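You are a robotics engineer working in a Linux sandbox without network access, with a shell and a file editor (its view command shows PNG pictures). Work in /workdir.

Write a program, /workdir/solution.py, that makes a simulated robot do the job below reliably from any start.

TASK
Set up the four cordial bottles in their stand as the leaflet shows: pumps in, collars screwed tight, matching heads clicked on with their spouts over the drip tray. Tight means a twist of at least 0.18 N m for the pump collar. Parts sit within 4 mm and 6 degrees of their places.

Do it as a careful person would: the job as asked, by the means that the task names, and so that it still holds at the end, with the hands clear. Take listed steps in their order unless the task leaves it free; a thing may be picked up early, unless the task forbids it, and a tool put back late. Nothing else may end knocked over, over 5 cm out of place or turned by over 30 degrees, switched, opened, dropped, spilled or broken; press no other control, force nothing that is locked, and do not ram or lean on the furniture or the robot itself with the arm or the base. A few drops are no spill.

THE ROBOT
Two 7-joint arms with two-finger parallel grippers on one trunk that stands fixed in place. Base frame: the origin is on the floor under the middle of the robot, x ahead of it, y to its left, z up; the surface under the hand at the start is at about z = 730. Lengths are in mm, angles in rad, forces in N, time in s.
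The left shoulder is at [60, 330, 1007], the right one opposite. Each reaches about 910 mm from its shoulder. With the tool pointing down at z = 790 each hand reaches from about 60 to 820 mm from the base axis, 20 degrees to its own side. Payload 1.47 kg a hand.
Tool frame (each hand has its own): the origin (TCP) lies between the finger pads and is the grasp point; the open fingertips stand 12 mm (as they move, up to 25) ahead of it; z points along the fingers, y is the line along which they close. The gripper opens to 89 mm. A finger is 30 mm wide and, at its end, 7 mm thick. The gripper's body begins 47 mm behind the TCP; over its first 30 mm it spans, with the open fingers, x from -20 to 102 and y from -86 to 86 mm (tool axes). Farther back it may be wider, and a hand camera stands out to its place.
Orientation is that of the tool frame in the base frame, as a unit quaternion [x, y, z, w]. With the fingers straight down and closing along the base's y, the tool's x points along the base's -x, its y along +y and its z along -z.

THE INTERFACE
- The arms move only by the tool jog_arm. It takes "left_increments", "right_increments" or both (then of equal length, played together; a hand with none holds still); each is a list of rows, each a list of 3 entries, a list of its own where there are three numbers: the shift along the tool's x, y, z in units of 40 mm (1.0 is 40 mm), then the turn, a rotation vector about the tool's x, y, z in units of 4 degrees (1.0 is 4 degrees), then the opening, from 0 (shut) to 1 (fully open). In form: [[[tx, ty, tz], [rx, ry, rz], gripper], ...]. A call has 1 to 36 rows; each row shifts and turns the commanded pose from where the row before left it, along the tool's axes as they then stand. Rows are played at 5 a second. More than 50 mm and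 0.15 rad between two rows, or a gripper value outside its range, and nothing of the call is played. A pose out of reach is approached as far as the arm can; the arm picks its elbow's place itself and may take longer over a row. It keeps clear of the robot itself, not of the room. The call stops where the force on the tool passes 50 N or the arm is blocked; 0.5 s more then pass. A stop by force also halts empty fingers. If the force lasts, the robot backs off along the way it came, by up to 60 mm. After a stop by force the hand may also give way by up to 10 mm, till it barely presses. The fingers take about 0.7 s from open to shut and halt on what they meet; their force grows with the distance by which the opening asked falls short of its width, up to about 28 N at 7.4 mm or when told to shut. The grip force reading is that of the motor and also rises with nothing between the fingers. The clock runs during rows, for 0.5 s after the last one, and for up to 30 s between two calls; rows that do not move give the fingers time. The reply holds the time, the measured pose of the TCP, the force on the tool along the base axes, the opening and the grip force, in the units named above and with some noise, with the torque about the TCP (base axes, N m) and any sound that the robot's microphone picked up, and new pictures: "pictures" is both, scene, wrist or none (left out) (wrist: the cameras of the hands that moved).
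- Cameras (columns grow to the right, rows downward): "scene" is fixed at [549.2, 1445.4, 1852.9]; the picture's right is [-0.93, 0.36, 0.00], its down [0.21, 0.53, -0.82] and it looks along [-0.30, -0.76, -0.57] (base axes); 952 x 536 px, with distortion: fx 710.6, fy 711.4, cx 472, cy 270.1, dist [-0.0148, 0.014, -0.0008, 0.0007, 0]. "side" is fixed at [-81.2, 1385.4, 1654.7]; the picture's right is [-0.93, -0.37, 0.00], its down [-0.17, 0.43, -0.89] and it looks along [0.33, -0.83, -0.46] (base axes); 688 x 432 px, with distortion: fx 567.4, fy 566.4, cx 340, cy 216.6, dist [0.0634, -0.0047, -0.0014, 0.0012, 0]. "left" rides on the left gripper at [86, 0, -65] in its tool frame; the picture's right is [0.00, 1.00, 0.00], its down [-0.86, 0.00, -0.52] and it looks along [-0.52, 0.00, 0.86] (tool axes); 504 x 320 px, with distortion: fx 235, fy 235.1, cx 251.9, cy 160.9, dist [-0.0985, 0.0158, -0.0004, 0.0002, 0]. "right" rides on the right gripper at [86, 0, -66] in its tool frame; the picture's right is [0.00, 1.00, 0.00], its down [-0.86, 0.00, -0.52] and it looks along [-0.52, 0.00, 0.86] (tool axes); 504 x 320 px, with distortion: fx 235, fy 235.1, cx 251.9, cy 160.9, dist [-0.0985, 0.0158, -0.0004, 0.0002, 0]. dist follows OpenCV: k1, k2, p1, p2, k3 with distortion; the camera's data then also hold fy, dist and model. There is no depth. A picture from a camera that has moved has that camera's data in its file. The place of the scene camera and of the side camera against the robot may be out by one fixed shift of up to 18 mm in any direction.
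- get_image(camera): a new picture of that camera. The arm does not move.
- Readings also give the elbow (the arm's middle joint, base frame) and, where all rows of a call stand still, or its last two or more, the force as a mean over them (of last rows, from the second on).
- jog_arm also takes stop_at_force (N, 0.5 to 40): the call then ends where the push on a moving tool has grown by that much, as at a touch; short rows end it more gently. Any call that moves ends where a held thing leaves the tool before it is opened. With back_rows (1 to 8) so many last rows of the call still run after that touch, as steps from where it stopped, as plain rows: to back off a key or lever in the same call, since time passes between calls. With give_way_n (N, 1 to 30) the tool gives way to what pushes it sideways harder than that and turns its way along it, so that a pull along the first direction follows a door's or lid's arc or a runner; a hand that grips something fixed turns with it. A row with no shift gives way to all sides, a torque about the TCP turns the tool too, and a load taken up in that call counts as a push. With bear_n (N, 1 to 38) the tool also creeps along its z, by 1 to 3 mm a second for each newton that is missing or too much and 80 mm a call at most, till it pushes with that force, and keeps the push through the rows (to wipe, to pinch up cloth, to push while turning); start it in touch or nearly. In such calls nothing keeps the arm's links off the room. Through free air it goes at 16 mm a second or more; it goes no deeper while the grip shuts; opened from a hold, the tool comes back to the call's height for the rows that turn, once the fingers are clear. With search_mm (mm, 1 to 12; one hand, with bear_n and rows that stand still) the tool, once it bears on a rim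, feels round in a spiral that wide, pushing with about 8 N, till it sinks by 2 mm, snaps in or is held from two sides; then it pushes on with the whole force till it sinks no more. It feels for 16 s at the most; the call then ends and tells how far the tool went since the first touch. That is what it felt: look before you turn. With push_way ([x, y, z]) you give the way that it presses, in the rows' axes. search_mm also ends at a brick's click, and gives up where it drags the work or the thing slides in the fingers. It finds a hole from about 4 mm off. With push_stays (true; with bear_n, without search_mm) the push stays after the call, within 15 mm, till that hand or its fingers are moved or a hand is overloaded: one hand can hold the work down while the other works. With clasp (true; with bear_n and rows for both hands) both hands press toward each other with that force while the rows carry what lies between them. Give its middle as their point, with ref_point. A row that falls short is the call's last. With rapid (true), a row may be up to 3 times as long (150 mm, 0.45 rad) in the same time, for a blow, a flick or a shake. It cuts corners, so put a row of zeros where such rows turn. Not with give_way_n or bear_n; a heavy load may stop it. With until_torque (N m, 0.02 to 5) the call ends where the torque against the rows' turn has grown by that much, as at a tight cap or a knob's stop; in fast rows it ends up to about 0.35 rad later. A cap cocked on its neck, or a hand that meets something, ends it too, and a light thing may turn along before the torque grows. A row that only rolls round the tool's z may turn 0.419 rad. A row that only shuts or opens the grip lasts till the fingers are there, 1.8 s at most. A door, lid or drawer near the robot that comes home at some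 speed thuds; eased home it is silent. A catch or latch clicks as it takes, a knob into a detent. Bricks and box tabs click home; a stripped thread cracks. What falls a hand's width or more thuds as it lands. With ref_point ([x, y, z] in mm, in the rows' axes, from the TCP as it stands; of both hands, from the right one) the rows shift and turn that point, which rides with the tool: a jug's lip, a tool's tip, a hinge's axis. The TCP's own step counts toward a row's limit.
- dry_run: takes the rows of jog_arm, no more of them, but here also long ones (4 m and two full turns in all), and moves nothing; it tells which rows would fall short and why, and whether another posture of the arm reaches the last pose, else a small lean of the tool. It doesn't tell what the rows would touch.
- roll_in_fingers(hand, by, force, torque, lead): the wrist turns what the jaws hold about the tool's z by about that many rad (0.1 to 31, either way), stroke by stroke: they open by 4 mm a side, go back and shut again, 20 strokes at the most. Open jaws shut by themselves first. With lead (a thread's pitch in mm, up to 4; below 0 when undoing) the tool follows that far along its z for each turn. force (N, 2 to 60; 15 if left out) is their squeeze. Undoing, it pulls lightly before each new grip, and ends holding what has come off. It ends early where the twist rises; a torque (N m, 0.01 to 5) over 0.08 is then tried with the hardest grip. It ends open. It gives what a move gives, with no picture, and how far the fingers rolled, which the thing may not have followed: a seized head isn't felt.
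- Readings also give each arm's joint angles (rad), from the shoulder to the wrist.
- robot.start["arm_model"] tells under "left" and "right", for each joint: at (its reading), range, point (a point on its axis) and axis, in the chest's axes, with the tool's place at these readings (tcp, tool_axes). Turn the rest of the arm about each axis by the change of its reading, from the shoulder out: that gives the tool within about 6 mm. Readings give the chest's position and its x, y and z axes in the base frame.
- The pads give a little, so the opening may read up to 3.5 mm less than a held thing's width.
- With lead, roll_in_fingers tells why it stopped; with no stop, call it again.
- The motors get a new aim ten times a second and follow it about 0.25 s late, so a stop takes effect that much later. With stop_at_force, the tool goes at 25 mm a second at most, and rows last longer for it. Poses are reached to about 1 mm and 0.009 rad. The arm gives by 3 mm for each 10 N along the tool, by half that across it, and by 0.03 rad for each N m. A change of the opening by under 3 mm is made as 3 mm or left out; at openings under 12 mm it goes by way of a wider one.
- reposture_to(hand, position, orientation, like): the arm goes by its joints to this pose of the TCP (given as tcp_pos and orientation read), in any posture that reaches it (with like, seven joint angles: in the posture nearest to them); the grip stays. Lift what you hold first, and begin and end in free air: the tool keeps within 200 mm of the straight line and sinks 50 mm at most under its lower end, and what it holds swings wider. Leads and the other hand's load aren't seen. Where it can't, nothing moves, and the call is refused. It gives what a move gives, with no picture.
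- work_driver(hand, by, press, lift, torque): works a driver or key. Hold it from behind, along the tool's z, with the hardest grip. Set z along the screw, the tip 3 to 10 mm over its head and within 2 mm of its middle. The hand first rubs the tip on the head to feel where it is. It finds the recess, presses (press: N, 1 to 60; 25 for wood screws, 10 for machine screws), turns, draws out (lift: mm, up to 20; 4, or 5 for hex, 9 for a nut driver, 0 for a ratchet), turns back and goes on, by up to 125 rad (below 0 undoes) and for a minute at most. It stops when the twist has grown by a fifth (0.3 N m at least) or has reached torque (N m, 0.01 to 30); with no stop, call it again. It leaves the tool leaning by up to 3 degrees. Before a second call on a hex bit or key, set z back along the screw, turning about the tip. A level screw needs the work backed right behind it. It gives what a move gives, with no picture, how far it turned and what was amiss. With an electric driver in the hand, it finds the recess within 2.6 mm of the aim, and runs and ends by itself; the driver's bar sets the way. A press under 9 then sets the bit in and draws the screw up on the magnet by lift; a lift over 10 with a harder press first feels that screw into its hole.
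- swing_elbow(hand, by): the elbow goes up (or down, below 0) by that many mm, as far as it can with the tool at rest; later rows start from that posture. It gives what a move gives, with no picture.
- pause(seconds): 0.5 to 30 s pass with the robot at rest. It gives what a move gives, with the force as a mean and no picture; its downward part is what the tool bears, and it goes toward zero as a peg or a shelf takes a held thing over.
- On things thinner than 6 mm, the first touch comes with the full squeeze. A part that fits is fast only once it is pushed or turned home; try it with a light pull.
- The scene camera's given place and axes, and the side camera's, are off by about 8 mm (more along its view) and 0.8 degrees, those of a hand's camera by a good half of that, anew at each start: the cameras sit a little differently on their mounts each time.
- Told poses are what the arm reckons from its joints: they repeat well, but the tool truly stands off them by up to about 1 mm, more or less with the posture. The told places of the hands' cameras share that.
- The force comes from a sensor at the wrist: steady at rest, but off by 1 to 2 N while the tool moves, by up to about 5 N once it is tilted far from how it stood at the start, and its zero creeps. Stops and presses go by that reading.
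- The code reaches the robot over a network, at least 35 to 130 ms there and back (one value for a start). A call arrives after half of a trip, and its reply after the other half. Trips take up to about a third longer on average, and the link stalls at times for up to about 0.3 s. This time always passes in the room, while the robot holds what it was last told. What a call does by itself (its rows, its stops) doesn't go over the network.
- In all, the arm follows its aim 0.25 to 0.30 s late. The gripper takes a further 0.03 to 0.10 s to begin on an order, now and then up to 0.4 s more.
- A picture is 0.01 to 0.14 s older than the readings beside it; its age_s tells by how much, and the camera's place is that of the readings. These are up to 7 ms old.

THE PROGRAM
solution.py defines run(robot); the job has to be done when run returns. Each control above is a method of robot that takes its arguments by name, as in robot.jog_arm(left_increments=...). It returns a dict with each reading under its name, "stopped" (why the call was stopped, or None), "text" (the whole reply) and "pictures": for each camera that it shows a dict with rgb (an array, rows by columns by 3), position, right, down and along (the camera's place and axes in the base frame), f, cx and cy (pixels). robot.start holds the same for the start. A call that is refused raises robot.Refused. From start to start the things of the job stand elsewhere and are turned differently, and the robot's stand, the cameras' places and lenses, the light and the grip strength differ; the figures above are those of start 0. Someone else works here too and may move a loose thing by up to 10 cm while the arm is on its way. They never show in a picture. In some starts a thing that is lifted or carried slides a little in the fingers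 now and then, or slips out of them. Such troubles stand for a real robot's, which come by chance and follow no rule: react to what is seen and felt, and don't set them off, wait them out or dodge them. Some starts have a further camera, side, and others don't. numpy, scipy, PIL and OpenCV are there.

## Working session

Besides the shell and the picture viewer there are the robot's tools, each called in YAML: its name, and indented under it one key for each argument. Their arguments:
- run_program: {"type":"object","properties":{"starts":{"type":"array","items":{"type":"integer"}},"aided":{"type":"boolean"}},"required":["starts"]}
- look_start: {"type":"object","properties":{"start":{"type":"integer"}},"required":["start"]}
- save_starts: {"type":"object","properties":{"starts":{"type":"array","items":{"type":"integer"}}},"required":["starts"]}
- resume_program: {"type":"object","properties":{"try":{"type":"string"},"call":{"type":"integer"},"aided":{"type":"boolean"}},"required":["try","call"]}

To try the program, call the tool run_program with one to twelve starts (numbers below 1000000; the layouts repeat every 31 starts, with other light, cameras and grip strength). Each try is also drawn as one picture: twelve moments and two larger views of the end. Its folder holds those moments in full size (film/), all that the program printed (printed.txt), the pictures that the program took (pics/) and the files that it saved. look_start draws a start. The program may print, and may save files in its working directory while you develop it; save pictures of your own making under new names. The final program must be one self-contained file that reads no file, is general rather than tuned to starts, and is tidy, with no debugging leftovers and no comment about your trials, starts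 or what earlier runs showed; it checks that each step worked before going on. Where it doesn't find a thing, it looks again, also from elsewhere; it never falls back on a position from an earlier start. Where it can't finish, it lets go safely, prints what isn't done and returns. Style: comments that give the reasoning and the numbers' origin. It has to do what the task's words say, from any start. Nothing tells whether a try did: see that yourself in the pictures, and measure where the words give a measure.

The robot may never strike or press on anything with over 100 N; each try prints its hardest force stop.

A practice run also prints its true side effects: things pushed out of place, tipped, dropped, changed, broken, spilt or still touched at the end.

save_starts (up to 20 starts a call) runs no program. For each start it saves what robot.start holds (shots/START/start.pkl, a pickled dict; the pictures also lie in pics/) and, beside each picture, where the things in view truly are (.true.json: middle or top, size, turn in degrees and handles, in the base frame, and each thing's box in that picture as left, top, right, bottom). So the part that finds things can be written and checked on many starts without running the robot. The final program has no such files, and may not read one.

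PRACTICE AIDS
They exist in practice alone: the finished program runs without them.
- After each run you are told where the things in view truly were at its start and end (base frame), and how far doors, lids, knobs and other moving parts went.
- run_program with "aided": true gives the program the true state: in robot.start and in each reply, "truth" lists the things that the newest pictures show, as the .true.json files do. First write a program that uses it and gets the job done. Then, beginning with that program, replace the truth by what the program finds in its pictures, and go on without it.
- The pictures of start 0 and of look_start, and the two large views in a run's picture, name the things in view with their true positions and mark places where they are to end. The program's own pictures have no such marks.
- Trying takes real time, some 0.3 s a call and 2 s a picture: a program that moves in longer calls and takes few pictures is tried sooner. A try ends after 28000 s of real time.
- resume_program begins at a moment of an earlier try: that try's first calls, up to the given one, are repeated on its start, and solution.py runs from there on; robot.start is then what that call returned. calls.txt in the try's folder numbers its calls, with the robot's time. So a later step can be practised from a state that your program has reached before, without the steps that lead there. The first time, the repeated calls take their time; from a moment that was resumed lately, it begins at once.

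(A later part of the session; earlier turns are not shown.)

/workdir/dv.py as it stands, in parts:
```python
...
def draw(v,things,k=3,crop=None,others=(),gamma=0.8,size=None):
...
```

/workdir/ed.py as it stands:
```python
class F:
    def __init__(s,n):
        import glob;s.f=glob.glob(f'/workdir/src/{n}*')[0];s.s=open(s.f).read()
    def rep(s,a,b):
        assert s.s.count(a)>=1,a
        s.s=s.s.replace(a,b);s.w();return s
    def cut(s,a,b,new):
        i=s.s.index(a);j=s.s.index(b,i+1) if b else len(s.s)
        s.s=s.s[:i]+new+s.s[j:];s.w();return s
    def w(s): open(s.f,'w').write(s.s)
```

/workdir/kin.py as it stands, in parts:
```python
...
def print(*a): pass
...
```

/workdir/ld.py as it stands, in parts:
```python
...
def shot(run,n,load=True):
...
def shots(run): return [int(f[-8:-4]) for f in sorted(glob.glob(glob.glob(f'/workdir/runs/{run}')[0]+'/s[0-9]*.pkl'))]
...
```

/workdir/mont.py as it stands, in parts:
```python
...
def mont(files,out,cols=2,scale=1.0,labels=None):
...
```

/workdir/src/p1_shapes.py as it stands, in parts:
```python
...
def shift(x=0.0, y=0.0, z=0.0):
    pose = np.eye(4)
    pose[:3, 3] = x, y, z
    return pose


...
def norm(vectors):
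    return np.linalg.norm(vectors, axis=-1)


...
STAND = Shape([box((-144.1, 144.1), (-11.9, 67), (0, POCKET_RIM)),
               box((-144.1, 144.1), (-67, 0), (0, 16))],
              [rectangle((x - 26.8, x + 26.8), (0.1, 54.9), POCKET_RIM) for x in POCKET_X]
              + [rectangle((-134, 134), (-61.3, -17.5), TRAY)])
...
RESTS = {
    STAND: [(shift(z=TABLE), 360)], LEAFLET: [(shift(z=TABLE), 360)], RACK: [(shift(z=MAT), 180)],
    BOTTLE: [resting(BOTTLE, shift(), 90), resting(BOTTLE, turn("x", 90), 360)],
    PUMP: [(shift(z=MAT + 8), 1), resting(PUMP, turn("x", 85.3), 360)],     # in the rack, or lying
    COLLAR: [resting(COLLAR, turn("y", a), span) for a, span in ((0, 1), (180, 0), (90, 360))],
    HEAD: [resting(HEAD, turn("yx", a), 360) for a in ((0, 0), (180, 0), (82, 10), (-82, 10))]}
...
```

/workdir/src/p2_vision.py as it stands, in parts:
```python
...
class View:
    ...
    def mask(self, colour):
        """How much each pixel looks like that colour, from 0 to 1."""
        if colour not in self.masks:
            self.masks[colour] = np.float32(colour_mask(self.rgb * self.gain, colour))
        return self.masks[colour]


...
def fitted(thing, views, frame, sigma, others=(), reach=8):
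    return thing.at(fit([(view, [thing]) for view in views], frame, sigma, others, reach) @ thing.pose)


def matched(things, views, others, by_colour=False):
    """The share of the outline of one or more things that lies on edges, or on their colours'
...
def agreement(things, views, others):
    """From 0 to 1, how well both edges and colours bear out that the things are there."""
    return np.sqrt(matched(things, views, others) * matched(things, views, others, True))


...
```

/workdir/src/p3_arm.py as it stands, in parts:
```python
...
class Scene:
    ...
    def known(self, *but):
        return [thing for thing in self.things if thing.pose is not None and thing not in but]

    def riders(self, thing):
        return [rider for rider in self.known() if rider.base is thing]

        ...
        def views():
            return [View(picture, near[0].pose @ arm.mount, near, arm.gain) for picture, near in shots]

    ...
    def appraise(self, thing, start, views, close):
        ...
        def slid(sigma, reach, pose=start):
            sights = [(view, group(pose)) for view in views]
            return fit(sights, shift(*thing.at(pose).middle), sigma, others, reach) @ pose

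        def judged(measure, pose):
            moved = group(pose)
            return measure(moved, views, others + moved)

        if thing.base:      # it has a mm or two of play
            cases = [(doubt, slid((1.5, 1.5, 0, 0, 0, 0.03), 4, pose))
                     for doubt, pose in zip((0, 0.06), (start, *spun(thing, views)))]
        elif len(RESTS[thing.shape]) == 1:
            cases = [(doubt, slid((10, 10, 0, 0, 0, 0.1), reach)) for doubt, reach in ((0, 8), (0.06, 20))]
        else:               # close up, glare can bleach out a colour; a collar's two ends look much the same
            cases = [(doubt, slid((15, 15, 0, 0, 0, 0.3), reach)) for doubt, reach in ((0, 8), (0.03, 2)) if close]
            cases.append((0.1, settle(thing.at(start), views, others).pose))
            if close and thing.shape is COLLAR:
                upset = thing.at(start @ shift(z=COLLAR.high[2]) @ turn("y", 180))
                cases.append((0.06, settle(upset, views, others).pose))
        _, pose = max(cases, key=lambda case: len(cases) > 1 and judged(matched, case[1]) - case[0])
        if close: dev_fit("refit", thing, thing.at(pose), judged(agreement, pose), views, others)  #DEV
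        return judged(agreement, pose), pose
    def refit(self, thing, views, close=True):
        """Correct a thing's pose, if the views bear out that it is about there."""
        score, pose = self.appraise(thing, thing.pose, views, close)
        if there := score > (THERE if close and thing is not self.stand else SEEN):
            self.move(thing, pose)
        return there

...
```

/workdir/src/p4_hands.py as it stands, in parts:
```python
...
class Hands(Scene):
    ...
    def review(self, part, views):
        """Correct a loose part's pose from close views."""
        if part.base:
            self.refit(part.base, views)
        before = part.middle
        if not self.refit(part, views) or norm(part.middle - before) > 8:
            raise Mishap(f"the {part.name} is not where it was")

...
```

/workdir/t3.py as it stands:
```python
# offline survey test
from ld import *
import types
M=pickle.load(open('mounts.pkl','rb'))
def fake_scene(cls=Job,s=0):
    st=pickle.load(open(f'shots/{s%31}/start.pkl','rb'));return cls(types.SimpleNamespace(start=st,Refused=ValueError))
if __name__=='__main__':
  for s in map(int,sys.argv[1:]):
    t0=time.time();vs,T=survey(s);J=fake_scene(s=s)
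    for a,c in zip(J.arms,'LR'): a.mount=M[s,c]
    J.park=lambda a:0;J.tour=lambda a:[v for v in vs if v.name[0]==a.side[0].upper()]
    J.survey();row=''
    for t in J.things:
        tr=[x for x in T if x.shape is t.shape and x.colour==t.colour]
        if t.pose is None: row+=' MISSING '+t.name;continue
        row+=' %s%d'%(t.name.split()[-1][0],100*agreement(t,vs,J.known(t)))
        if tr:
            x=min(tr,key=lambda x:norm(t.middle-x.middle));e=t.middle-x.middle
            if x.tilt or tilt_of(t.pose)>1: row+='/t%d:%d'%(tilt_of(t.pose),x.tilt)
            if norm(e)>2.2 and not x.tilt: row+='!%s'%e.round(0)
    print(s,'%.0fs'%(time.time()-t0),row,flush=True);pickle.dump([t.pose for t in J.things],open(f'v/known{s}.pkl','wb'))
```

```bash
cd /workdir; cat mis.sh; for r in 125 129 139 144; do echo == $r; bash mis.sh 020_start$r 12 170; done
```

```text
# mis.sh rundir N : context before each mishap
grep -v ' stock ' runs/$1/log.txt | grep -B${2:-6} MISHAP | sed 's/the force on the tool changed by as much as was asked.*/TOUCH/' | cut -c1-${3:-200}
== 125
[444 924s]      . r repo  (482.8 -462.5 965.8 y-92.4 t0.2) w 41.7 F [-0.5  0.9 -0.2] T [-0.13 -0.08 -0.01] 
[445 925s]      . r repo  (481.9 -461.9 834.4 y-92.4 t0.3) w 41.7 F [-0.8  1.2 -0.4] T [-0.17 -0.13  0.02] 
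[446 926s]      . r jog_  (482.6 -462.1 835.2 y-92.4 t0.3) w 41.7 F [-1.1  0.9 -0.2] T [-0.13 -0.18  0.  ] 
[446 926s]   refit#189 green head (482.6 -460.7 736.0 y-1.9 t0.0) d [ 0.1  1.4 -0. ] agr 0.51 ERR [-1.2 -0.2  0.5] tilt 0
[447 928s]      . r jog_ {'stop_at_force': 6} (482.9 -460.2 798.2 y-91.9 t0.3) w 41.7 F [-0.9  0.8  0.1] T [-0.13 -0.14  0.  ] 
[448 929s]      . r jog_  (482.9 -460.3 798.4 y-91.9 t0.3) w 41.7 F [-0.9  0.8  0. ] T [-0.13 -0.13  0.  ] 
[448 929s]   refit#190 green head (482.6 -460.7 736.0 y-2.0 t0.0) d [-0. -0. -0.] agr 0.28 ERR far
[449 931s]      . r jog_ {'stop_at_force': 6} (482.4 -460.3 770.0 y-91.9 t0.3) w 41.7 F [-1.3  0.5  0. ] T [-0.07 -0.19  0.  ] 
[450 932s]      . r jog_  (482.4 -460.1 770.1 y-91.9 t0.2) w 0.0 F [-1.   0.9 -0.1] T [-0.12 -0.15  0.  ] 
[451 933s]      . r jog_  (482.5 -460.1 770.1 y-91.9 t0.2) w 0.0 F [-1.1  1.  -0.3] T [-0.14 -0.16  0.  ] 
[452 934s]      . r jog_  (482.5 -460.1 770.1 y-91.9 t0.2) w 41.1 F [-1.   0.7 -0.1] T [-0.11 -0.15  0.  ] 
[453 936s]      . r jog_  (482.3 -461.5 835.9 y-91.9 t0.5) w 41.1 F [-1.   0.7 -0.1] T [-0.1  -0.16  0.  ] 
[453 936s] MISHAP the fingers did not close on the green head
== 129
[397 941s]      . r repo  (462.2 -312.4 969.2 y-42.5 t45.0) w 41.2 F [ 0.3 -0.4  0. ] T [0.04 0.06 0.01] 
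[398 942s]      . r repo  (462.1 -311.8 839.3 y-42.3 t45.4) w 41.2 F [ 0.5 -0.1  0.3] T [-0.03  0.06  0.04] 
[399 943s]      . r jog_  (462.1 -312.0 839.7 y-42.5 t45.2) w 41.2 F [-0.1 -0.4  0.8] T [-0.03 -0.04 -0.02] 
[399 943s]   refit#177 green head (456.9 -307.5 736.0 y47.8 t0.0) d [ 0.3 -0.6  0. ] agr 0.6 ERR [0.6 0.4 0.5] tilt 0
[400 945s]      . r jog_ {'stop_at_force': 6} (463.4 -312.9 800.8 y-42.5 t44.9) w 41.2 F [ 0.1 -0.4  0.2] T [ 0.01  0.02 -0.01] 
[401 946s]      . r jog_  (463.4 -312.9 801.1 y-42.5 t44.9) w 41.2 F [ 0.2 -0.3  0.2] T [0.01 0.03 0.  ] 
[401 946s]   refit#178 green head (456.9 -307.5 736.0 y47.8 t0.0) d [-0. -0.  0.] agr 0.32 ERR far
[402 948s]      . r jog_ {'stop_at_force': 6} (462.2 -312.1 773.8 y-42.0 t44.9) w 41.2 F [0.1 0.  0.3] T [-0.03  0.02  0.02] 
[403 949s]      . r jog_  (462.9 -313.2 773.9 y-42.5 t44.8) w 0.0 F [0.3 0.2 0.4] T [-0.05  0.03  0.04] 
[404 950s]      . r jog_  (462.9 -313.2 773.9 y-42.5 t44.8) w 0.0 F [0.2 0.2 0.3] T [-0.05  0.02  0.04] 
[405 951s]      . r jog_  (462.9 -313.2 773.9 y-42.5 t44.8) w 41.2 F [0.2 0.  0.2] T [-0.03  0.03  0.02] 
[406 952s]      . r jog_  (461.9 -312.5 838.9 y-42.1 t44.8) w 41.2 F [ 0.1 -0.2  0.5] T [-0.02  0.01  0.01] 
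[406 952s] MISHAP the fingers did not close on the green head
== 139
[277 610s]      . r repo  (572.7 -82.5 959.4 y-135.1 t15.1) w 51.5 F [0.2 0.1 0. ] T [-0.02  0.04  0.02] 
[278 611s]      . r repo  (572.8 -82.1 828.9 y-135.0 t15.0) w 51.5 F [0.4 0.  0.3] T [-0.01  0.07  0.02] 
[279 612s]      . r jog_  (572.9 -82.2 829.6 y-134.9 t15.1) w 51.5 F [0.4 0.  0.4] T [0.   0.08 0.03] 
[279 612s]   refit#123 collar (586.4 -68.2 736.0 y0.0 t0.0) d [-0.1  0.3 -0. ] agr 0.6 ERR [-0.6  0.8  0.5] tilt 0
[280 614s]      . r jog_ {'stop_at_force': 6} (579.7 -74.8 793.6 y-134.9 t15.1) w 51.5 F [ 0.3 -0.1  0.3] T [0.02 0.05 0.04] 
[281 615s]      . r jog_  (579.5 -74.8 793.8 y-134.9 t15.1) w 51.5 F [ 0.3 -0.2  0.4] T [0.01 0.07 0.04] 
[281 615s]   refit#124 collar (586.4 -68.2 736.0 y0.0 t0.0) d [ 0.  0. -0.] agr 0.3 ERR far
[282 617s]      . r jog_ {'stop_at_force': 6} (585.4 -69.8 767.0 y-135.3 t14.6) w 51.5 F [ 0.3 -0.1  0.4] T [0.   0.07 0.03] 
[283 618s]      . r jog_  (585.4 -69.9 767.2 y-135.3 t14.6) w 0.0 F [0.3 0.  0.5] T [-0.01  0.06  0.03] 
[284 619s]      . r jog_  (585.4 -69.9 767.2 y-135.3 t14.6) w 0.0 F [ 0.3 -0.1  0.5] T [0.   0.06 0.03] 
[285 620s]      . r jog_  (585.4 -69.8 767.2 y-135.3 t14.6) w 51.5 F [ 0.2 -0.1  0.4] T [0.01 0.05 0.03] 
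[286 622s]      . r jog_  (571.9 -82.2 829.1 y-134.9 t15.1) w 51.5 F [ 0.3 -0.2  0.1] T [0.03 0.06 0.03] 
[286 622s] MISHAP the fingers did not close on the collar
== 144
[483 1027s]      . r repo  (443.4 -363.5 965.4 y129.3 t0.3) w 41.2 F [-0.5 -0.5 -0.7] T [ 0.07 -0.09  0.01] 
[484 1028s]      . r repo  (442.7 -364.0 834.4 y129.2 t0.2) w 41.2 F [-0.7 -0.5 -0.4] T [ 0.07 -0.12  0.  ] 
[485 1029s]      . r jog_  (442.9 -363.5 834.9 y129.2 t0.2) w 41.2 F [-0.2 -0.2 -0.3] T [ 0.04 -0.05  0.01] 
[485 1029s]   refit#210 yellow head (443.4 -363.3 736.0 y-140.2 t0.0) d [0.  0.5 0. ] agr 0.61 ERR far
[486 1032s]      . r jog_ {'stop_at_force': 6} (443.2 -363.5 798.9 y129.7 t0.1) w 41.2 F [-0.6 -0.3 -0.2] T [ 0.04 -0.1   0.02] 
[487 1032s]      . r jog_  (443.3 -363.5 799.1 y129.7 t0.1) w 41.2 F [-0.7 -0.2 -0.2] T [ 0.03 -0.12  0.01] 
[487 1032s]   refit#211 yellow head (443.4 -363.3 736.0 y-140.2 t0.0) d [ 0. -0.  0.] agr 0.31 ERR far
[488 1034s]      . r jog_ {'stop_at_force': 6} (443.5 -362.8 770.7 y129.9 t0.3) w 41.2 F [-0.4 -0.2 -0.4] T [ 0.02 -0.07  0.01] 
[489 1036s]      . r jog_  (443.5 -362.8 770.7 y129.9 t0.3) w 0.0 F [-0.3 -0.2 -0.3] T [ 0.03 -0.07  0.01] 
[490 1036s]      . r jog_  (443.5 -362.9 770.7 y129.9 t0.3) w 0.0 F [-0.4 -0.1 -0.3] T [ 0.02 -0.09  0.01] 
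[491 1038s]      . r jog_  (443.5 -362.8 770.7 y129.9 t0.3) w 41.6 F [-0.4  0.  -0.4] T [ 0.02 -0.09  0.01] 
[492 1039s]      . r jog_  (442.9 -363.5 834.8 y129.9 t0.1) w 41.6 F [-0.5 -0.1  0. ] T [ 0.02 -0.09  0.  ] 
[492 1039s] MISHAP the fingers did not close on the yellow head
```

```bash
cd /workdir && (python3 t17.py stand '020_start1[23]*' > /tmp/a.txt 2>&1 & python3 t17.py stand '020_start14*' '019_start9*' > /tmp/b.txt 2>&1; wait; cat /tmp/a.txt /tmp/b.txt); bash mis.sh 020_start132 14 190
```

```text
020_start125 44 err [0.7 1.7] agr [0.32 0.41] neg [0.14 0.15 0.29]
   020_start126 311 [-8.9 -0.3  0. ] 0.30 (520.1 96.7 730.0 y-177.3 t0.0) -177.0 0
020_start126 44 err [0.6 8.9] agr [0.3  0.52] neg [0.12 0.17 0.23]
020_start129 44 err [0.7 2.3] agr [0.42 0.55] neg [0.17 0.25 0.31]
   020_start132 67 [ -1.1 -13.3   0. ] 0.59 (506.9 72.7 730.0 y-97.4 t0.0) -98.0 0
   020_start132 73 [-0.7 -9.4  0. ] 0.52 (507.3 76.6 730.0 y-97.6 t0.0) -98.0 0
   020_start132 76 [ 0.2 -2.6  0. ] 0.58 (508.2 83.4 730.0 y-97.6 t0.0) -98.0 0
   020_start132 125 [ 0.1 -2.6 -0. ] 0.61 (508.1 83.4 730.0 y-97.5 t0.0) -98.0 0
   020_start132 148 [ 1.3 -2.5 -0. ] 0.46 (509.3 83.5 730.0 y-98.0 t0.0) -98.0 0
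020_start132 47 err [ 1.7 13.3] agr [0.38 0.51] neg [0.14 0.3  0.36]
020_start135 45 err [1.  2.3] agr [0.4 0.5] neg [0.16 0.21 0.28]
020_start136 44 err [0.9 1.7] agr [0.41 0.54] neg [0.26 0.26 0.3 ]
   020_start139 169 [-0.2  3.1  0. ] 0.52 (526.8 102.1 730.0 y168.4 t0.0) 168.0 0
   020_start139 193 [ 0.1  2.6 -0. ] 0.47 (527.1 101.6 730.0 y168.4 t0.0) 168.0 0
020_start139 44 err [1.6 3.1] agr [0.32 0.47] neg [0.2  0.22 0.33]
020_start143 44 err [0.7 1.6] agr [0.35 0.48] neg [0.1  0.13 0.19]
   020_start144 44 [-0.7  2.4 -0. ] 0.44 (501.3 28.4 730.0 y-92.4 t0.0) -92.0 0
020_start144 47 err [1.1 2.5] agr [0.36 0.48] neg [0.14 0.5  0.56]
   020_start147 62 [-0.1  2.8  0. ] 0.58 (560.9 132.8 730.0 y-85.5 t0.0) -86.0 0
   020_start147 65 [ 0.2 -3.  -0. ] 0.63 (561.2 127.0 730.0 y-85.2 t0.0) -86.0 0
   020_start147 147 [ 3.  -0.3 -0. ] 0.58 (564.0 129.7 730.0 y-85.2 t0.0) -86.0 0
   020_start147 150 [ 4.1 -0.7  0. ] 0.54 (565.1 129.3 730.0 y-85.2 t0.0) -86.0 0
   020_start147 167 [ 2.4  0.9 -0. ] 0.53 (563.4 130.9 730.0 y-85.2 t0.0) -86.0 0
   020_start147 170 [2.6 0.5 0. ] 0.50 (563.6 130.5 730.0 y-85.3 t0.0) -86.0 0
   020_start147 187 [2.4 0.9 0. ] 0.53 (563.4 130.9 730.0 y-85.4 t0.0) -86.0 0
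   020_start147 289 [ 2.5 -0.8 -0. ] 0.47 (563.5 129.2 730.0 y-84.8 t0.0) -86.0 0
020_start147 45 err [1.  4.1] agr [0.37 0.53] neg [0.22 0.23 0.36]
020_start148 46 err [0.6 1.6] agr [0.36 0.54] neg [0.21 0.22 0.3 ]
   020_start149 63 [-0.2  3.1 -0. ] 0.56 (588.8 86.1 730.0 y-95.6 t0.0) -95.0 0
020_start149 44 err [0.6 3.1] agr [0.38 0.49] neg [0.18 0.2  0.38]
019_start93 44 err [1.2 1.6] agr [0.42 0.51] neg [0.17 0.19 0.5 ]
   019_start96 67 [-0.4 -2.7 -0. ] 0.65 (619.6 -21.7 730.0 y-93.7 t0.0) -94.0 0
019_start96 47 err [0.6 2.8] agr [0.39 0.53] neg [0.15 0.21 0.38]
   019_start97 41 [-0.8  3.1  0. ] 0.40 (596.2 140.1 730.0 y-86.3 t0.0) -86.0 0
   019_start97 44 [-0.8  4.  -0. ] 0.33 (596.2 141.0 730.0 y-86.4 t0.0) -86.0 0
   019_start97 64 [-0.5  2.7 -0. ] 0.52 (596.5 139.7 730.0 y-86.3 t0.0) -86.0 0
   019_start97 67 [-0.7  4.3 -0. ] 0.51 (596.3 141.3 730.0 y-86.1 t0.0) -86.0 0
   019_start97 90 [ 0.2 -4.8 -0. ] 0.50 (597.2 132.2 730.0 y-86.0 t0.0) -86.0 0
   019_start97 132 [-1.5  3.3 -0. ] 0.55 (595.5 140.3 730.0 y-86.3 t0.0) -86.0 0
   019_start97 135 [-0.5  3.8 -0. ] 0.55 (596.5 140.8 730.0 y-86.4 t0.0) -86.0 0
   019_start97 153 [-1.2  2.3  0. ] 0.57 (595.8 139.3 730.0 y-86.1 t0.0) -86.0 0
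   019_start97 177 [-0.9  2.4 -0. ] 0.53 (596.1 139.4 730.0 y-86.1 t0.0) -86.0 0
   019_start97 194 [-1.4  2.4  0. ] 0.53 (595.6 139.4 730.0 y-86.2 t0.0) -86.0 0
   019_start97 216 [-0.   3.4  0. ] 0.38 (597.0 140.4 730.0 y-86.1 t0.0) -86.0 0
   019_start97 219 [ 0.1  3.5 -0. ] 0.37 (597.1 140.5 730.0 y-86.4 t0.0) -86.0 0
   019_start97 228 [-0.   3.1 -0. ] 0.36 (597.0 140.1 730.0 y-86.4 t0.0) -86.0 0
   019_start97 230 [0.3 3.2 0. ] 0.34 (597.3 140.2 730.0 y-86.5 t0.0) -86.0 0
019_start97 44 err [2.1 4.8] agr [0.31 0.42] neg [0.11 0.14 0.21]
   019_start99 174 [ 2.  2. -0.] 0.56 (523.0 113.0 730.0 y-173.2 t0.0) -173.0 0
   019_start99 195 [1.3 2.2 0. ] 0.56 (522.3 113.2 730.0 y-172.8 t0.0) -173.0 0
019_start99 46 err [1.5 2.8] agr [0.32 0.48] neg [0.18 0.4  0.41]
[74 149s]      . l repo  (540.0 109.6 917.1 y82.1 t0.3) w 51.8 F [ 0.3  0.2 -0.5] T [-0.04  0.05  0.  ] 
[75 150s]      . l jog_  (538.8 109.8 906.7 y82.6 t0.1) w 51.8 F [-0.2 -0.3 -0.3] T [ 0.05 -0.01 -0.02] 
[76 151s]      . l jog_  (539.2 109.8 906.5 y82.6 t0.3) w 51.8 F [ 0.1 -0.5 -0.6] T [ 0.07  0.02 -0.01] 
[76 151s]   hold#20 green bottle change [0.0 -0.1 0.0 | -0.0 0.0 0.5] vs nominal [0.3 -0.0 -0.2 | 0.0 0.1 0.6] agr 0.39 ERR [0.2 0.9 0.4] tilt 0
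[76 151s]   refit#21 stand (507.6 79.2 730.0 y-97.6 t0.0) d [-0.   0.2 -0. ] agr 0.55 ERR [-0.4 -6.8 -0. ] tilt 0
[77 152s]      . l jog_ {'stop_at_force': 6} (539.6 110.1 895.9 y81.7 t0.3) w 51.8 F [-0.3 -0.3 -0.4] T [ 0.04 -0.05 -0.02] 
[78 154s]      . l jog_ {'stop_at_force': 6} (540.1 109.8 891.9 y81.7 t0.3) w 51.8 F [ 0.  -0.4  0.4] T [ 0.04  0.07 -0.02] stopped in row 1 (left hand): TOUCH
[78 154s]   down: left 39.8 lateral [ 0.6 -0.2]
[79 155s]      . l jog_ {'stop_at_force': 6} (540.1 110.0 891.9 y81.7 t0.3) w 51.8 F [-0.3 -0.1  0.6] T [ 0.01  0.02 -0.02] stopped in row 1 (left hand): TOUCH
[80 162s]      . l jog_ {'bear_n': 8, 'search_mm': 5} (540.8 116.3 852.1 y81.8 t0.9) w 51.8 F [-0.2 -0.2  0.6] T [ 0.01 -0.01 -0.03] the left tool went since the first touch: [0.1, 6.3, -39.
[81 163s]      . l jog_  (540.8 116.3 852.1 y81.8 t0.9) w 68.0 F [-0.2 -0.5  0.3] T [ 0.06 -0.04 -0.02] 
[82 165s]      . l jog_  (541.7 116.0 941.7 y81.8 t0.9) w 68.0 F [-0.1 -0.3 -0.2] T [ 0.03 -0.02 -0.02] 
[83 166s]      . l jog_  (541.5 115.7 942.4 y81.8 t0.9) w 68.0 F [-0.2 -0.2 -0.2] T [ 0.02 -0.02 -0.02] 
[83 166s]   confirm#22 green bottle (541.8 116.6 746.3 y-98.5 t0.2) d [2.1 6.4 0.3] agr 0.4 ERR [ 0.6 -0.3  0.3] tilt 0
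[83 166s] MISHAP the green bottle did not stay in its seat
```

```bash
cd /workdir && grep -E "stand" runs/020_start132/log.txt | head -16 | cut -c1-170; cat > t24.py <<'E'
from t3 import *
ims=[]
for run,n in (('020_start132',64),('020_start132',67),('020_start132',73)):
    if n not in shots(run): n=min(shots(run),key=lambda k:abs(k-n))
    v=shot(run,n);T=[t for t in v.true if t.shape is STAND][0];o=[t for t in v.true if t is not T]
    ims.append(draw(v,[T],1.5,others=o))
    for r in (20,8,4,2):
        g=fitted(T,[v],shift(*T.middle),(10,10,0,0,0,.1),o,r);print(n,r,(g.middle-T.middle).round(1),'%.2f %.2f'%(matched(g,[v],o),matched(g,[v],o,True)))
    v.rgb=np.dstack([v.mask('brown')]*3);ims.append(draw(v,[T],1.5,others=o))
mont(ims,'v/a.png',2)
E
python3 t24.py
```

```text
[28 55s]    stock stand (508.2 85.8 730.0 y-97.6 t0.0) agr 0.56 ERR [ 0.2 -0.2 -0. ] tilt 0
[41 106s]   refit#5 stand (508.5 86.9 730.0 y-97.6 t0.0) d [ 0.2  1.1 -0. ] agr 0.46 ERR [ 0.5  0.9 -0. ] tilt 0
[44 109s]   refit#7 stand (508.5 86.9 730.0 y-97.6 t0.0) d [ 0.1  0.  -0. ] agr 0.44 ERR [ 0.5  0.9 -0. ] tilt 0
[62 135s]   refit#13 stand (508.0 85.6 730.0 y-97.6 t0.0) d [-0.5 -1.4 -0. ] agr 0.53 ERR [ 0.  -0.4 -0. ] tilt 0
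[65 138s]   refit#15 stand (507.2 78.8 730.0 y-97.6 t0.0) d [-0.8 -6.8 -0. ] agr 0.56 ERR [-0.8 -7.2 -0. ] tilt 0
[67 140s]   refit#17 stand (507.3 78.0 730.0 y-97.5 t0.0) d [ 0.  -0.8 -0. ] agr 0.56 ERR [-0.7 -8.  -0. ] tilt 0
[73 148s]   refit#19 stand (507.7 79.0 730.0 y-97.6 t0.0) d [ 0.4  1.1 -0. ] agr 0.52 ERR [-0.3 -7.  -0. ] tilt 0
[76 151s]   refit#21 stand (507.6 79.2 730.0 y-97.6 t0.0) d [-0.   0.2 -0. ] agr 0.55 ERR [-0.4 -6.8 -0. ] tilt 0
[110 220s]    stock stand (508.2 86.0 730.0 y-97.6 t0.0) agr 0.52 ERR [ 0.2 -0.  -0. ] tilt 0
[122 247s]   refit#29 stand (508.0 85.6 730.0 y-97.6 t0.0) d [-0.1 -0.4  0. ] agr 0.6 ERR [ 0.  -0.4 -0. ] tilt 0
[125 250s]   refit#31 stand (508.3 85.6 730.0 y-97.5 t0.0) d [ 0.3  0.  -0. ] agr 0.65 ERR [ 0.3 -0.4 -0. ] tilt 0
[144 286s]   refit#37 stand (508.8 84.5 730.0 y-97.7 t0.0) d [ 0.4 -1.1  0. ] agr 0.53 ERR [ 0.8 -1.5 -0. ] tilt 0
[148 290s]   refit#39 stand (509.1 83.9 730.0 y-97.8 t0.0) d [ 0.4 -0.7  0. ] agr 0.49 ERR [ 1.1 -2.1 -0. ] tilt 0
[166 320s]   refit#47 stand (509.5 84.7 730.0 y-97.7 t0.0) d [0.4 0.8 0. ] agr 0.54 ERR [ 1.5 -1.3 -0. ] tilt 0
[169 324s]   refit#50 stand (509.6 84.7 730.0 y-97.7 t0.0) d [ 0.1 -0.   0. ] agr 0.53 ERR [ 1.6 -1.3 -0. ] tilt 0
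[186 353s]   refit#59 stand (510.1 85.1 730.0 y-97.8 t0.0) d [0.5 0.4 0. ] agr 0.54 ERR [ 2.1 -0.9 -0. ] tilt 0
65 20 [ 0.3  0.  -0. ] 0.64 0.53
65 8 [ 0.3  0.  -0. ] 0.64 0.52
65 4 [ 0.3  0.  -0. ] 0.64 0.52
65 2 [ 0.3  0.  -0. ] 0.65 0.52
67 20 [ 0.6 -0.2 -0. ] 0.66 0.57
67 8 [ 0.6 -0.2 -0. ] 0.66 0.57
67 4 [ 0.6 -0.2 -0. ] 0.66 0.57
67 2 [ 0.6 -0.2 -0. ] 0.66 0.57
73 20 [ 0.4 -1.5 -0. ] 0.60 0.50
73 8 [ 0.4 -1.5 -0. ] 0.60 0.50
73 4 [ 0.4 -1.5 -0. ] 0.60 0.50
73 2 [ 0.5 -1.  -0. ] 0.61 0.49
```

View /workdir/v/a.png

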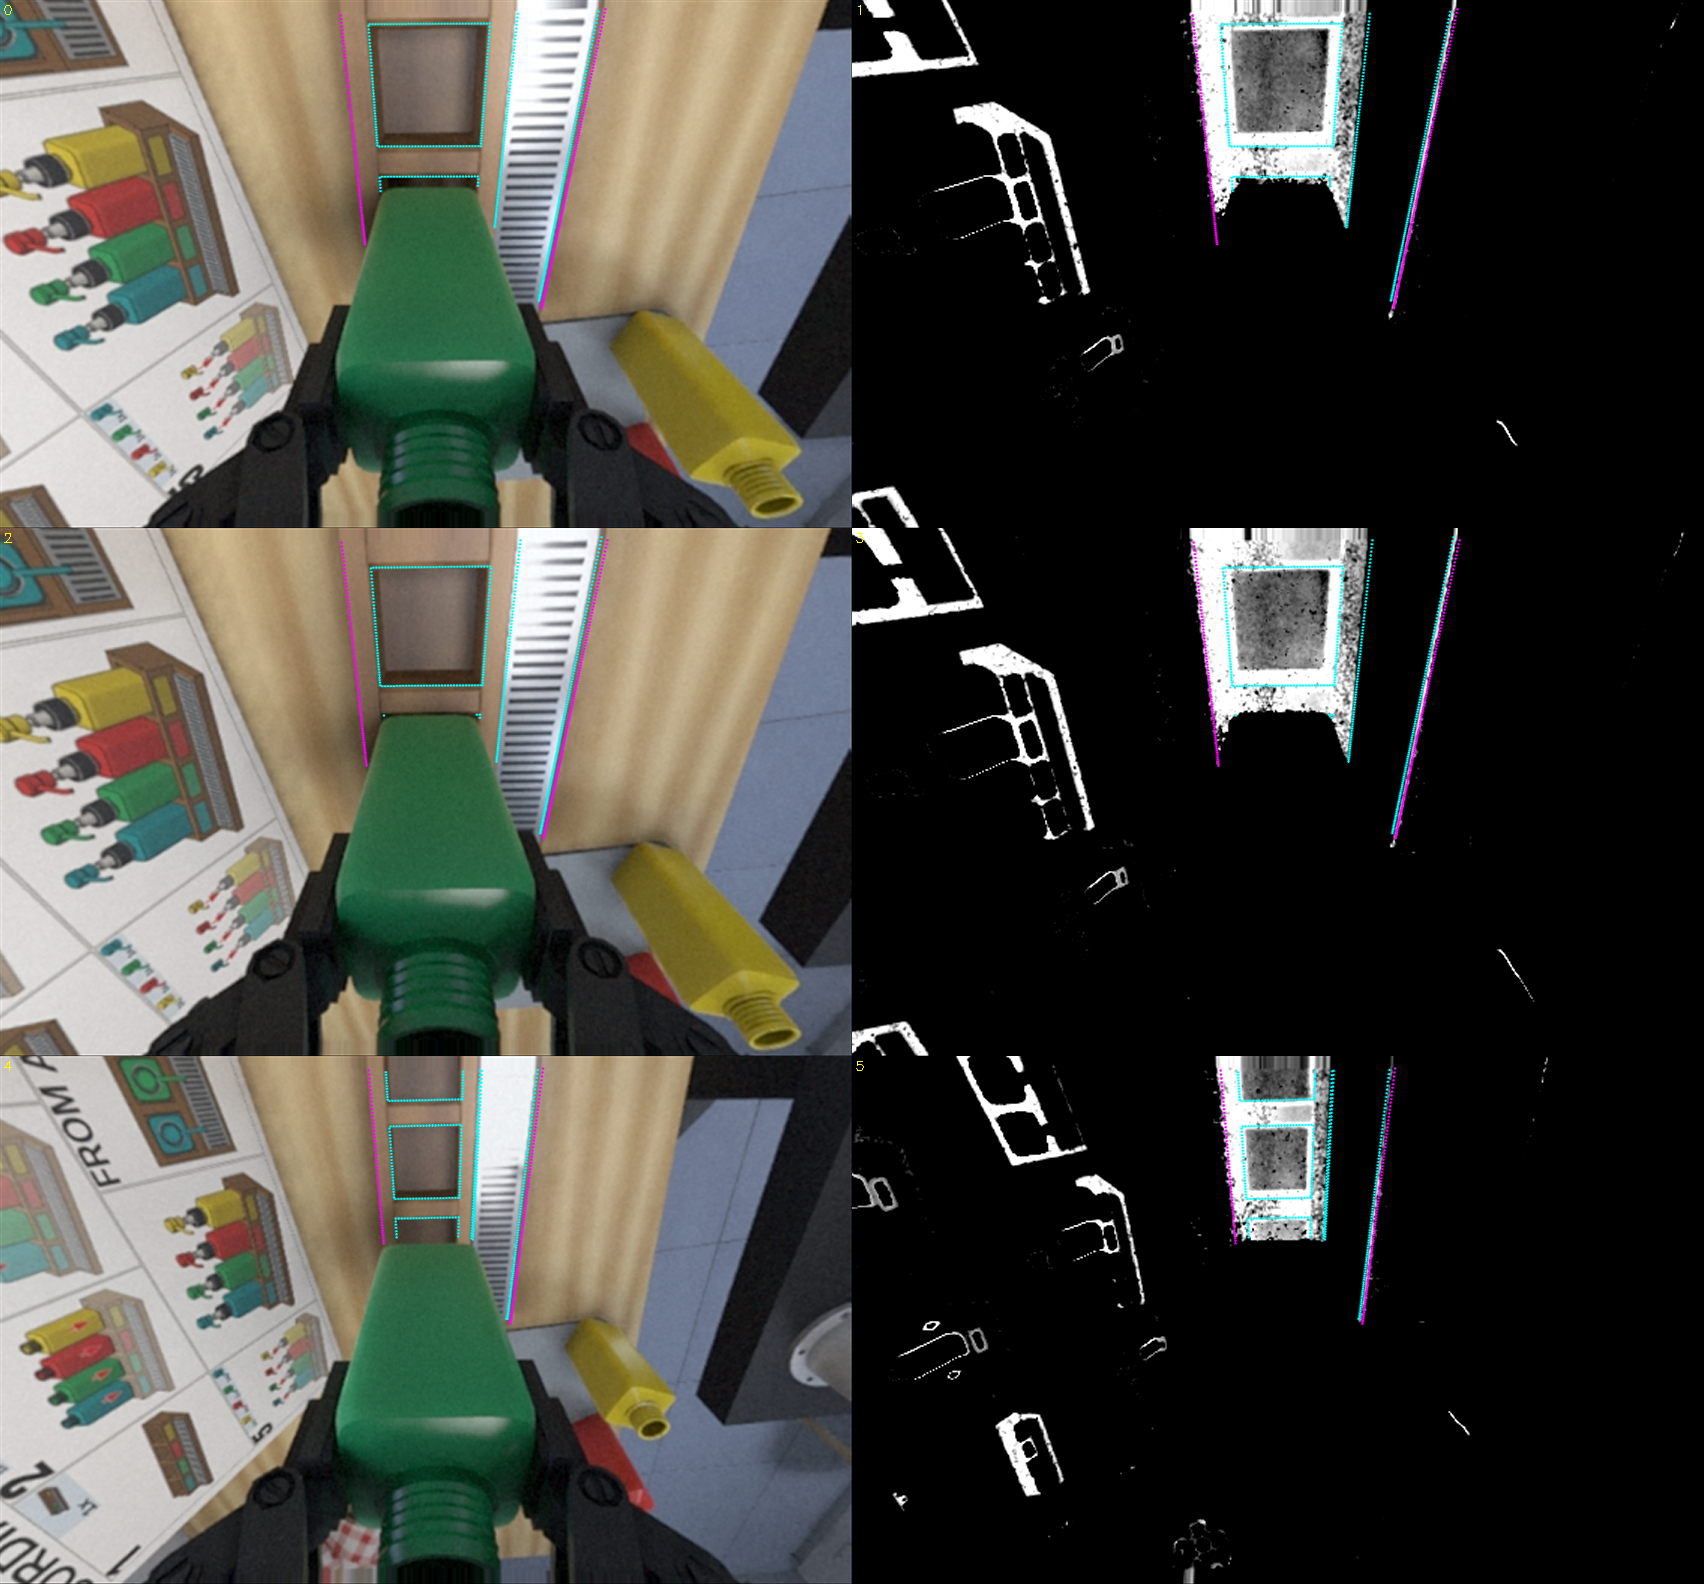

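```bash
cd /workdir && python3 - <<'E'
from ed import F
F('p3').rep('''        elif len(RESTS[thing.shape]) == 1:
            cases = [(doubt, slid((10, 10, 0, 0, 0, 0.1), reach)) for doubt, reach in ((0, 8), (0.06, 20))]
''','''        elif len(RESTS[thing.shape]) == 1:      # a wide search can slip along a thing whose ends don't show
            cases = [(doubt, slid((10, 10, 0, 0, 0, 0.1), reach)) for doubt, reach in ((0, 2), (0.02, 8), (0.06, 20))]
''')
F('p4').rep('''        """Correct a loose part's pose from close views."""
        if part.base:
            self.refit(part.base, views)
        before = part.middle
        if not self.refit(part, views) or norm(part.middle - before) > 8:
''','''        """Correct a loose part's pose from close views. It may have been moved between
        them, so the newest one has to bear it out by itself as well."""
        if part.base:
            self.refit(part.base, views)
        before, group, others = part.middle, [part] + self.riders(part), self.known(*(arm.load for arm in self.arms))
        if not self.refit(part, views) or norm(part.middle - before) > 8 \\
                or agreement(group, views[-1:], others) < agreement(group, views, others) / 2:
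''')
E
(python3 t17.py stand '020_start1[23]*' > /tmp/a.txt 2>&1 & (for n in collar pump bottle; do python3 t17.py $n '020_*'; done) > /tmp/b.txt 2>&1; wait; cat /tmp/a.txt /tmp/b.txt)
```

```text
020_start125 44 err [0.6 1.7] agr [0.32 0.41] neg [0.14 0.15 0.29]
   020_start126 311 [-8.9 -0.3  0. ] 0.30 (520.1 96.7 730.0 y-177.3 t0.0) -177.0 0
020_start126 44 err [0.6 8.9] agr [0.3  0.52] neg [0.13 0.17 0.23]
020_start129 44 err [0.7 2.3] agr [0.42 0.54] neg [0.17 0.25 0.31]
   020_start132 62 [0.4 2.5 0. ] 0.52 (508.4 88.5 730.0 y-97.6 t0.0) -98.0 0
   020_start132 67 [ -1.1 -13.3   0. ] 0.59 (506.9 72.7 730.0 y-97.4 t0.0) -98.0 0
   020_start132 73 [-0.7 -9.4  0. ] 0.52 (507.3 76.6 730.0 y-97.6 t0.0) -98.0 0
   020_start132 76 [ 0.2 -2.6  0. ] 0.58 (508.2 83.4 730.0 y-97.6 t0.0) -98.0 0
   020_start132 125 [ 0.1 -2.6 -0. ] 0.61 (508.1 83.4 730.0 y-97.5 t0.0) -98.0 0
   020_start132 148 [ 1.3 -2.5 -0. ] 0.46 (509.3 83.5 730.0 y-98.0 t0.0) -98.0 0
   020_start132 189 [ 1.8 -1.8 -0. ] 0.52 (509.8 84.2 730.0 y-97.9 t0.0) -98.0 0
020_start132 47 err [ 1.7 13.3] agr [0.38 0.51] neg [0.14 0.3  0.36]
020_start135 45 err [1.  2.3] agr [0.4 0.5] neg [0.19 0.21 0.28]
020_start136 44 err [0.9 1.7] agr [0.41 0.54] neg [0.26 0.26 0.3 ]
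   020_start139 169 [-0.2  3.1  0. ] 0.52 (526.8 102.1 730.0 y168.4 t0.0) 168.0 0
   020_start139 193 [ 0.1  2.6 -0. ] 0.47 (527.1 101.6 730.0 y168.4 t0.0) 168.0 0
020_start139 44 err [1.6 3.1] agr [0.32 0.47] neg [0.21 0.22 0.33]
020_start125 8 err [0.5 1.6] agr [0.39 0.48] neg [0.07 0.1 ]
020_start126 8 err [0.4 0.8] agr [0.54 0.61] neg [0.03 0.04]
020_start129 8 err [0.6 1.1] agr [0.47 0.52] neg [0.03 0.07]
020_start132 8 err [0.8 1.4] agr [0.45 0.64] neg [0.07 0.15]
020_start135 8 err [0.6 1. ] agr [0.52 0.64] neg [0.16 0.2 ]
   020_start136 317 [ 4.5 -3.6 -5.5] 0.22 (436.5 -351.6 730.0 y0.0 t0.0) 58.0 0
   020_start136 319 [ 2.9 -1.7 -5.5] 0.16 (434.9 -349.7 730.0 y0.0 t0.0) 58.0 0
   020_start136 352 [ 0.7 -5.1 -5.5] 0.25 (432.7 -353.1 730.0 y0.0 t0.0) 58.0 0
   020_start136 354 [ 0.3 -3.8 -5.5] 0.19 (432.3 -351.8 730.0 y0.0 t0.0) 58.0 0
020_start136 10 err [0.7 5.8] agr [0.16 0.45] neg [0.03 0.04 0.08]
   020_start139 281 [39.6 67.1  0.5] 0.05 (583.6 -65.9 736.0 y0.0 t0.0) -160.0 0
020_start139 10 err [ 0.7 77.9] agr [0.05 0.52] neg [0.02 0.02 0.05]
020_start143 8 err [0.4 1.1] agr [0.37 0.49] neg [0.02 0.04]
020_start144 8 err [1.2 1.5] agr [0.52 0.58] neg [0.01 0.04]
   020_start147 277 [ 1.7 -2.9  0.5] 0.63 (558.7 -274.9 736.0 y-0.0 t0.0) 110.0 0
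   020_start147 279 [ 0.8 -3.4  0.5] 0.57 (557.8 -275.4 736.0 y-0.0 t0.0) 110.0 0
020_start147 8 err [0.9 3.5] agr [0.49 0.62] neg [0.03 0.04]
020_start148 10 err [0.3 1.1] agr [0.47 0.57] neg [0.06 0.13 0.16]
020_start149 8 err [0.4 0.7] agr [0.51 0.63] neg [0.06 0.09]
020_start125 6 err [0.7 0.8] agr [0.36 0.42] neg [0.   0.02]
020_start126 6 err [0.8 0.9] agr [0.33 0.48] neg [0. 0.]
020_start129 6 err [0.3 0.9] agr [0.44 0.51] neg [0.   0.03]
020_start132 6 err [0.5 1. ] agr [0.39 0.49] neg [0.01 0.04]
020_start135 6 err [0.5 0.8] agr [0.38 0.47] neg [0. 0.]
020_start136 6 err [0.2 0.4] agr [0.39 0.42] neg [0.   0.01]
020_start139 6 err [0.5 0.7] agr [0.3  0.38] neg [0. 0.]
020_start143 6 err [0.3 0.7] agr [0.33 0.43] neg [0. 0.]
020_start144 6 err [0.7 1. ] agr [0.45 0.47] neg [0. 0.]
020_start147 6 err [0.8 1.1] agr [0.33 0.38] neg [0.01 0.03]
020_start148 6 err [0.4 0.9] agr [0.32 0.42] neg [0.   0.02]
020_start149 6 err [0.3 0.6] agr [0.39 0.44] neg [0. 0.]
```

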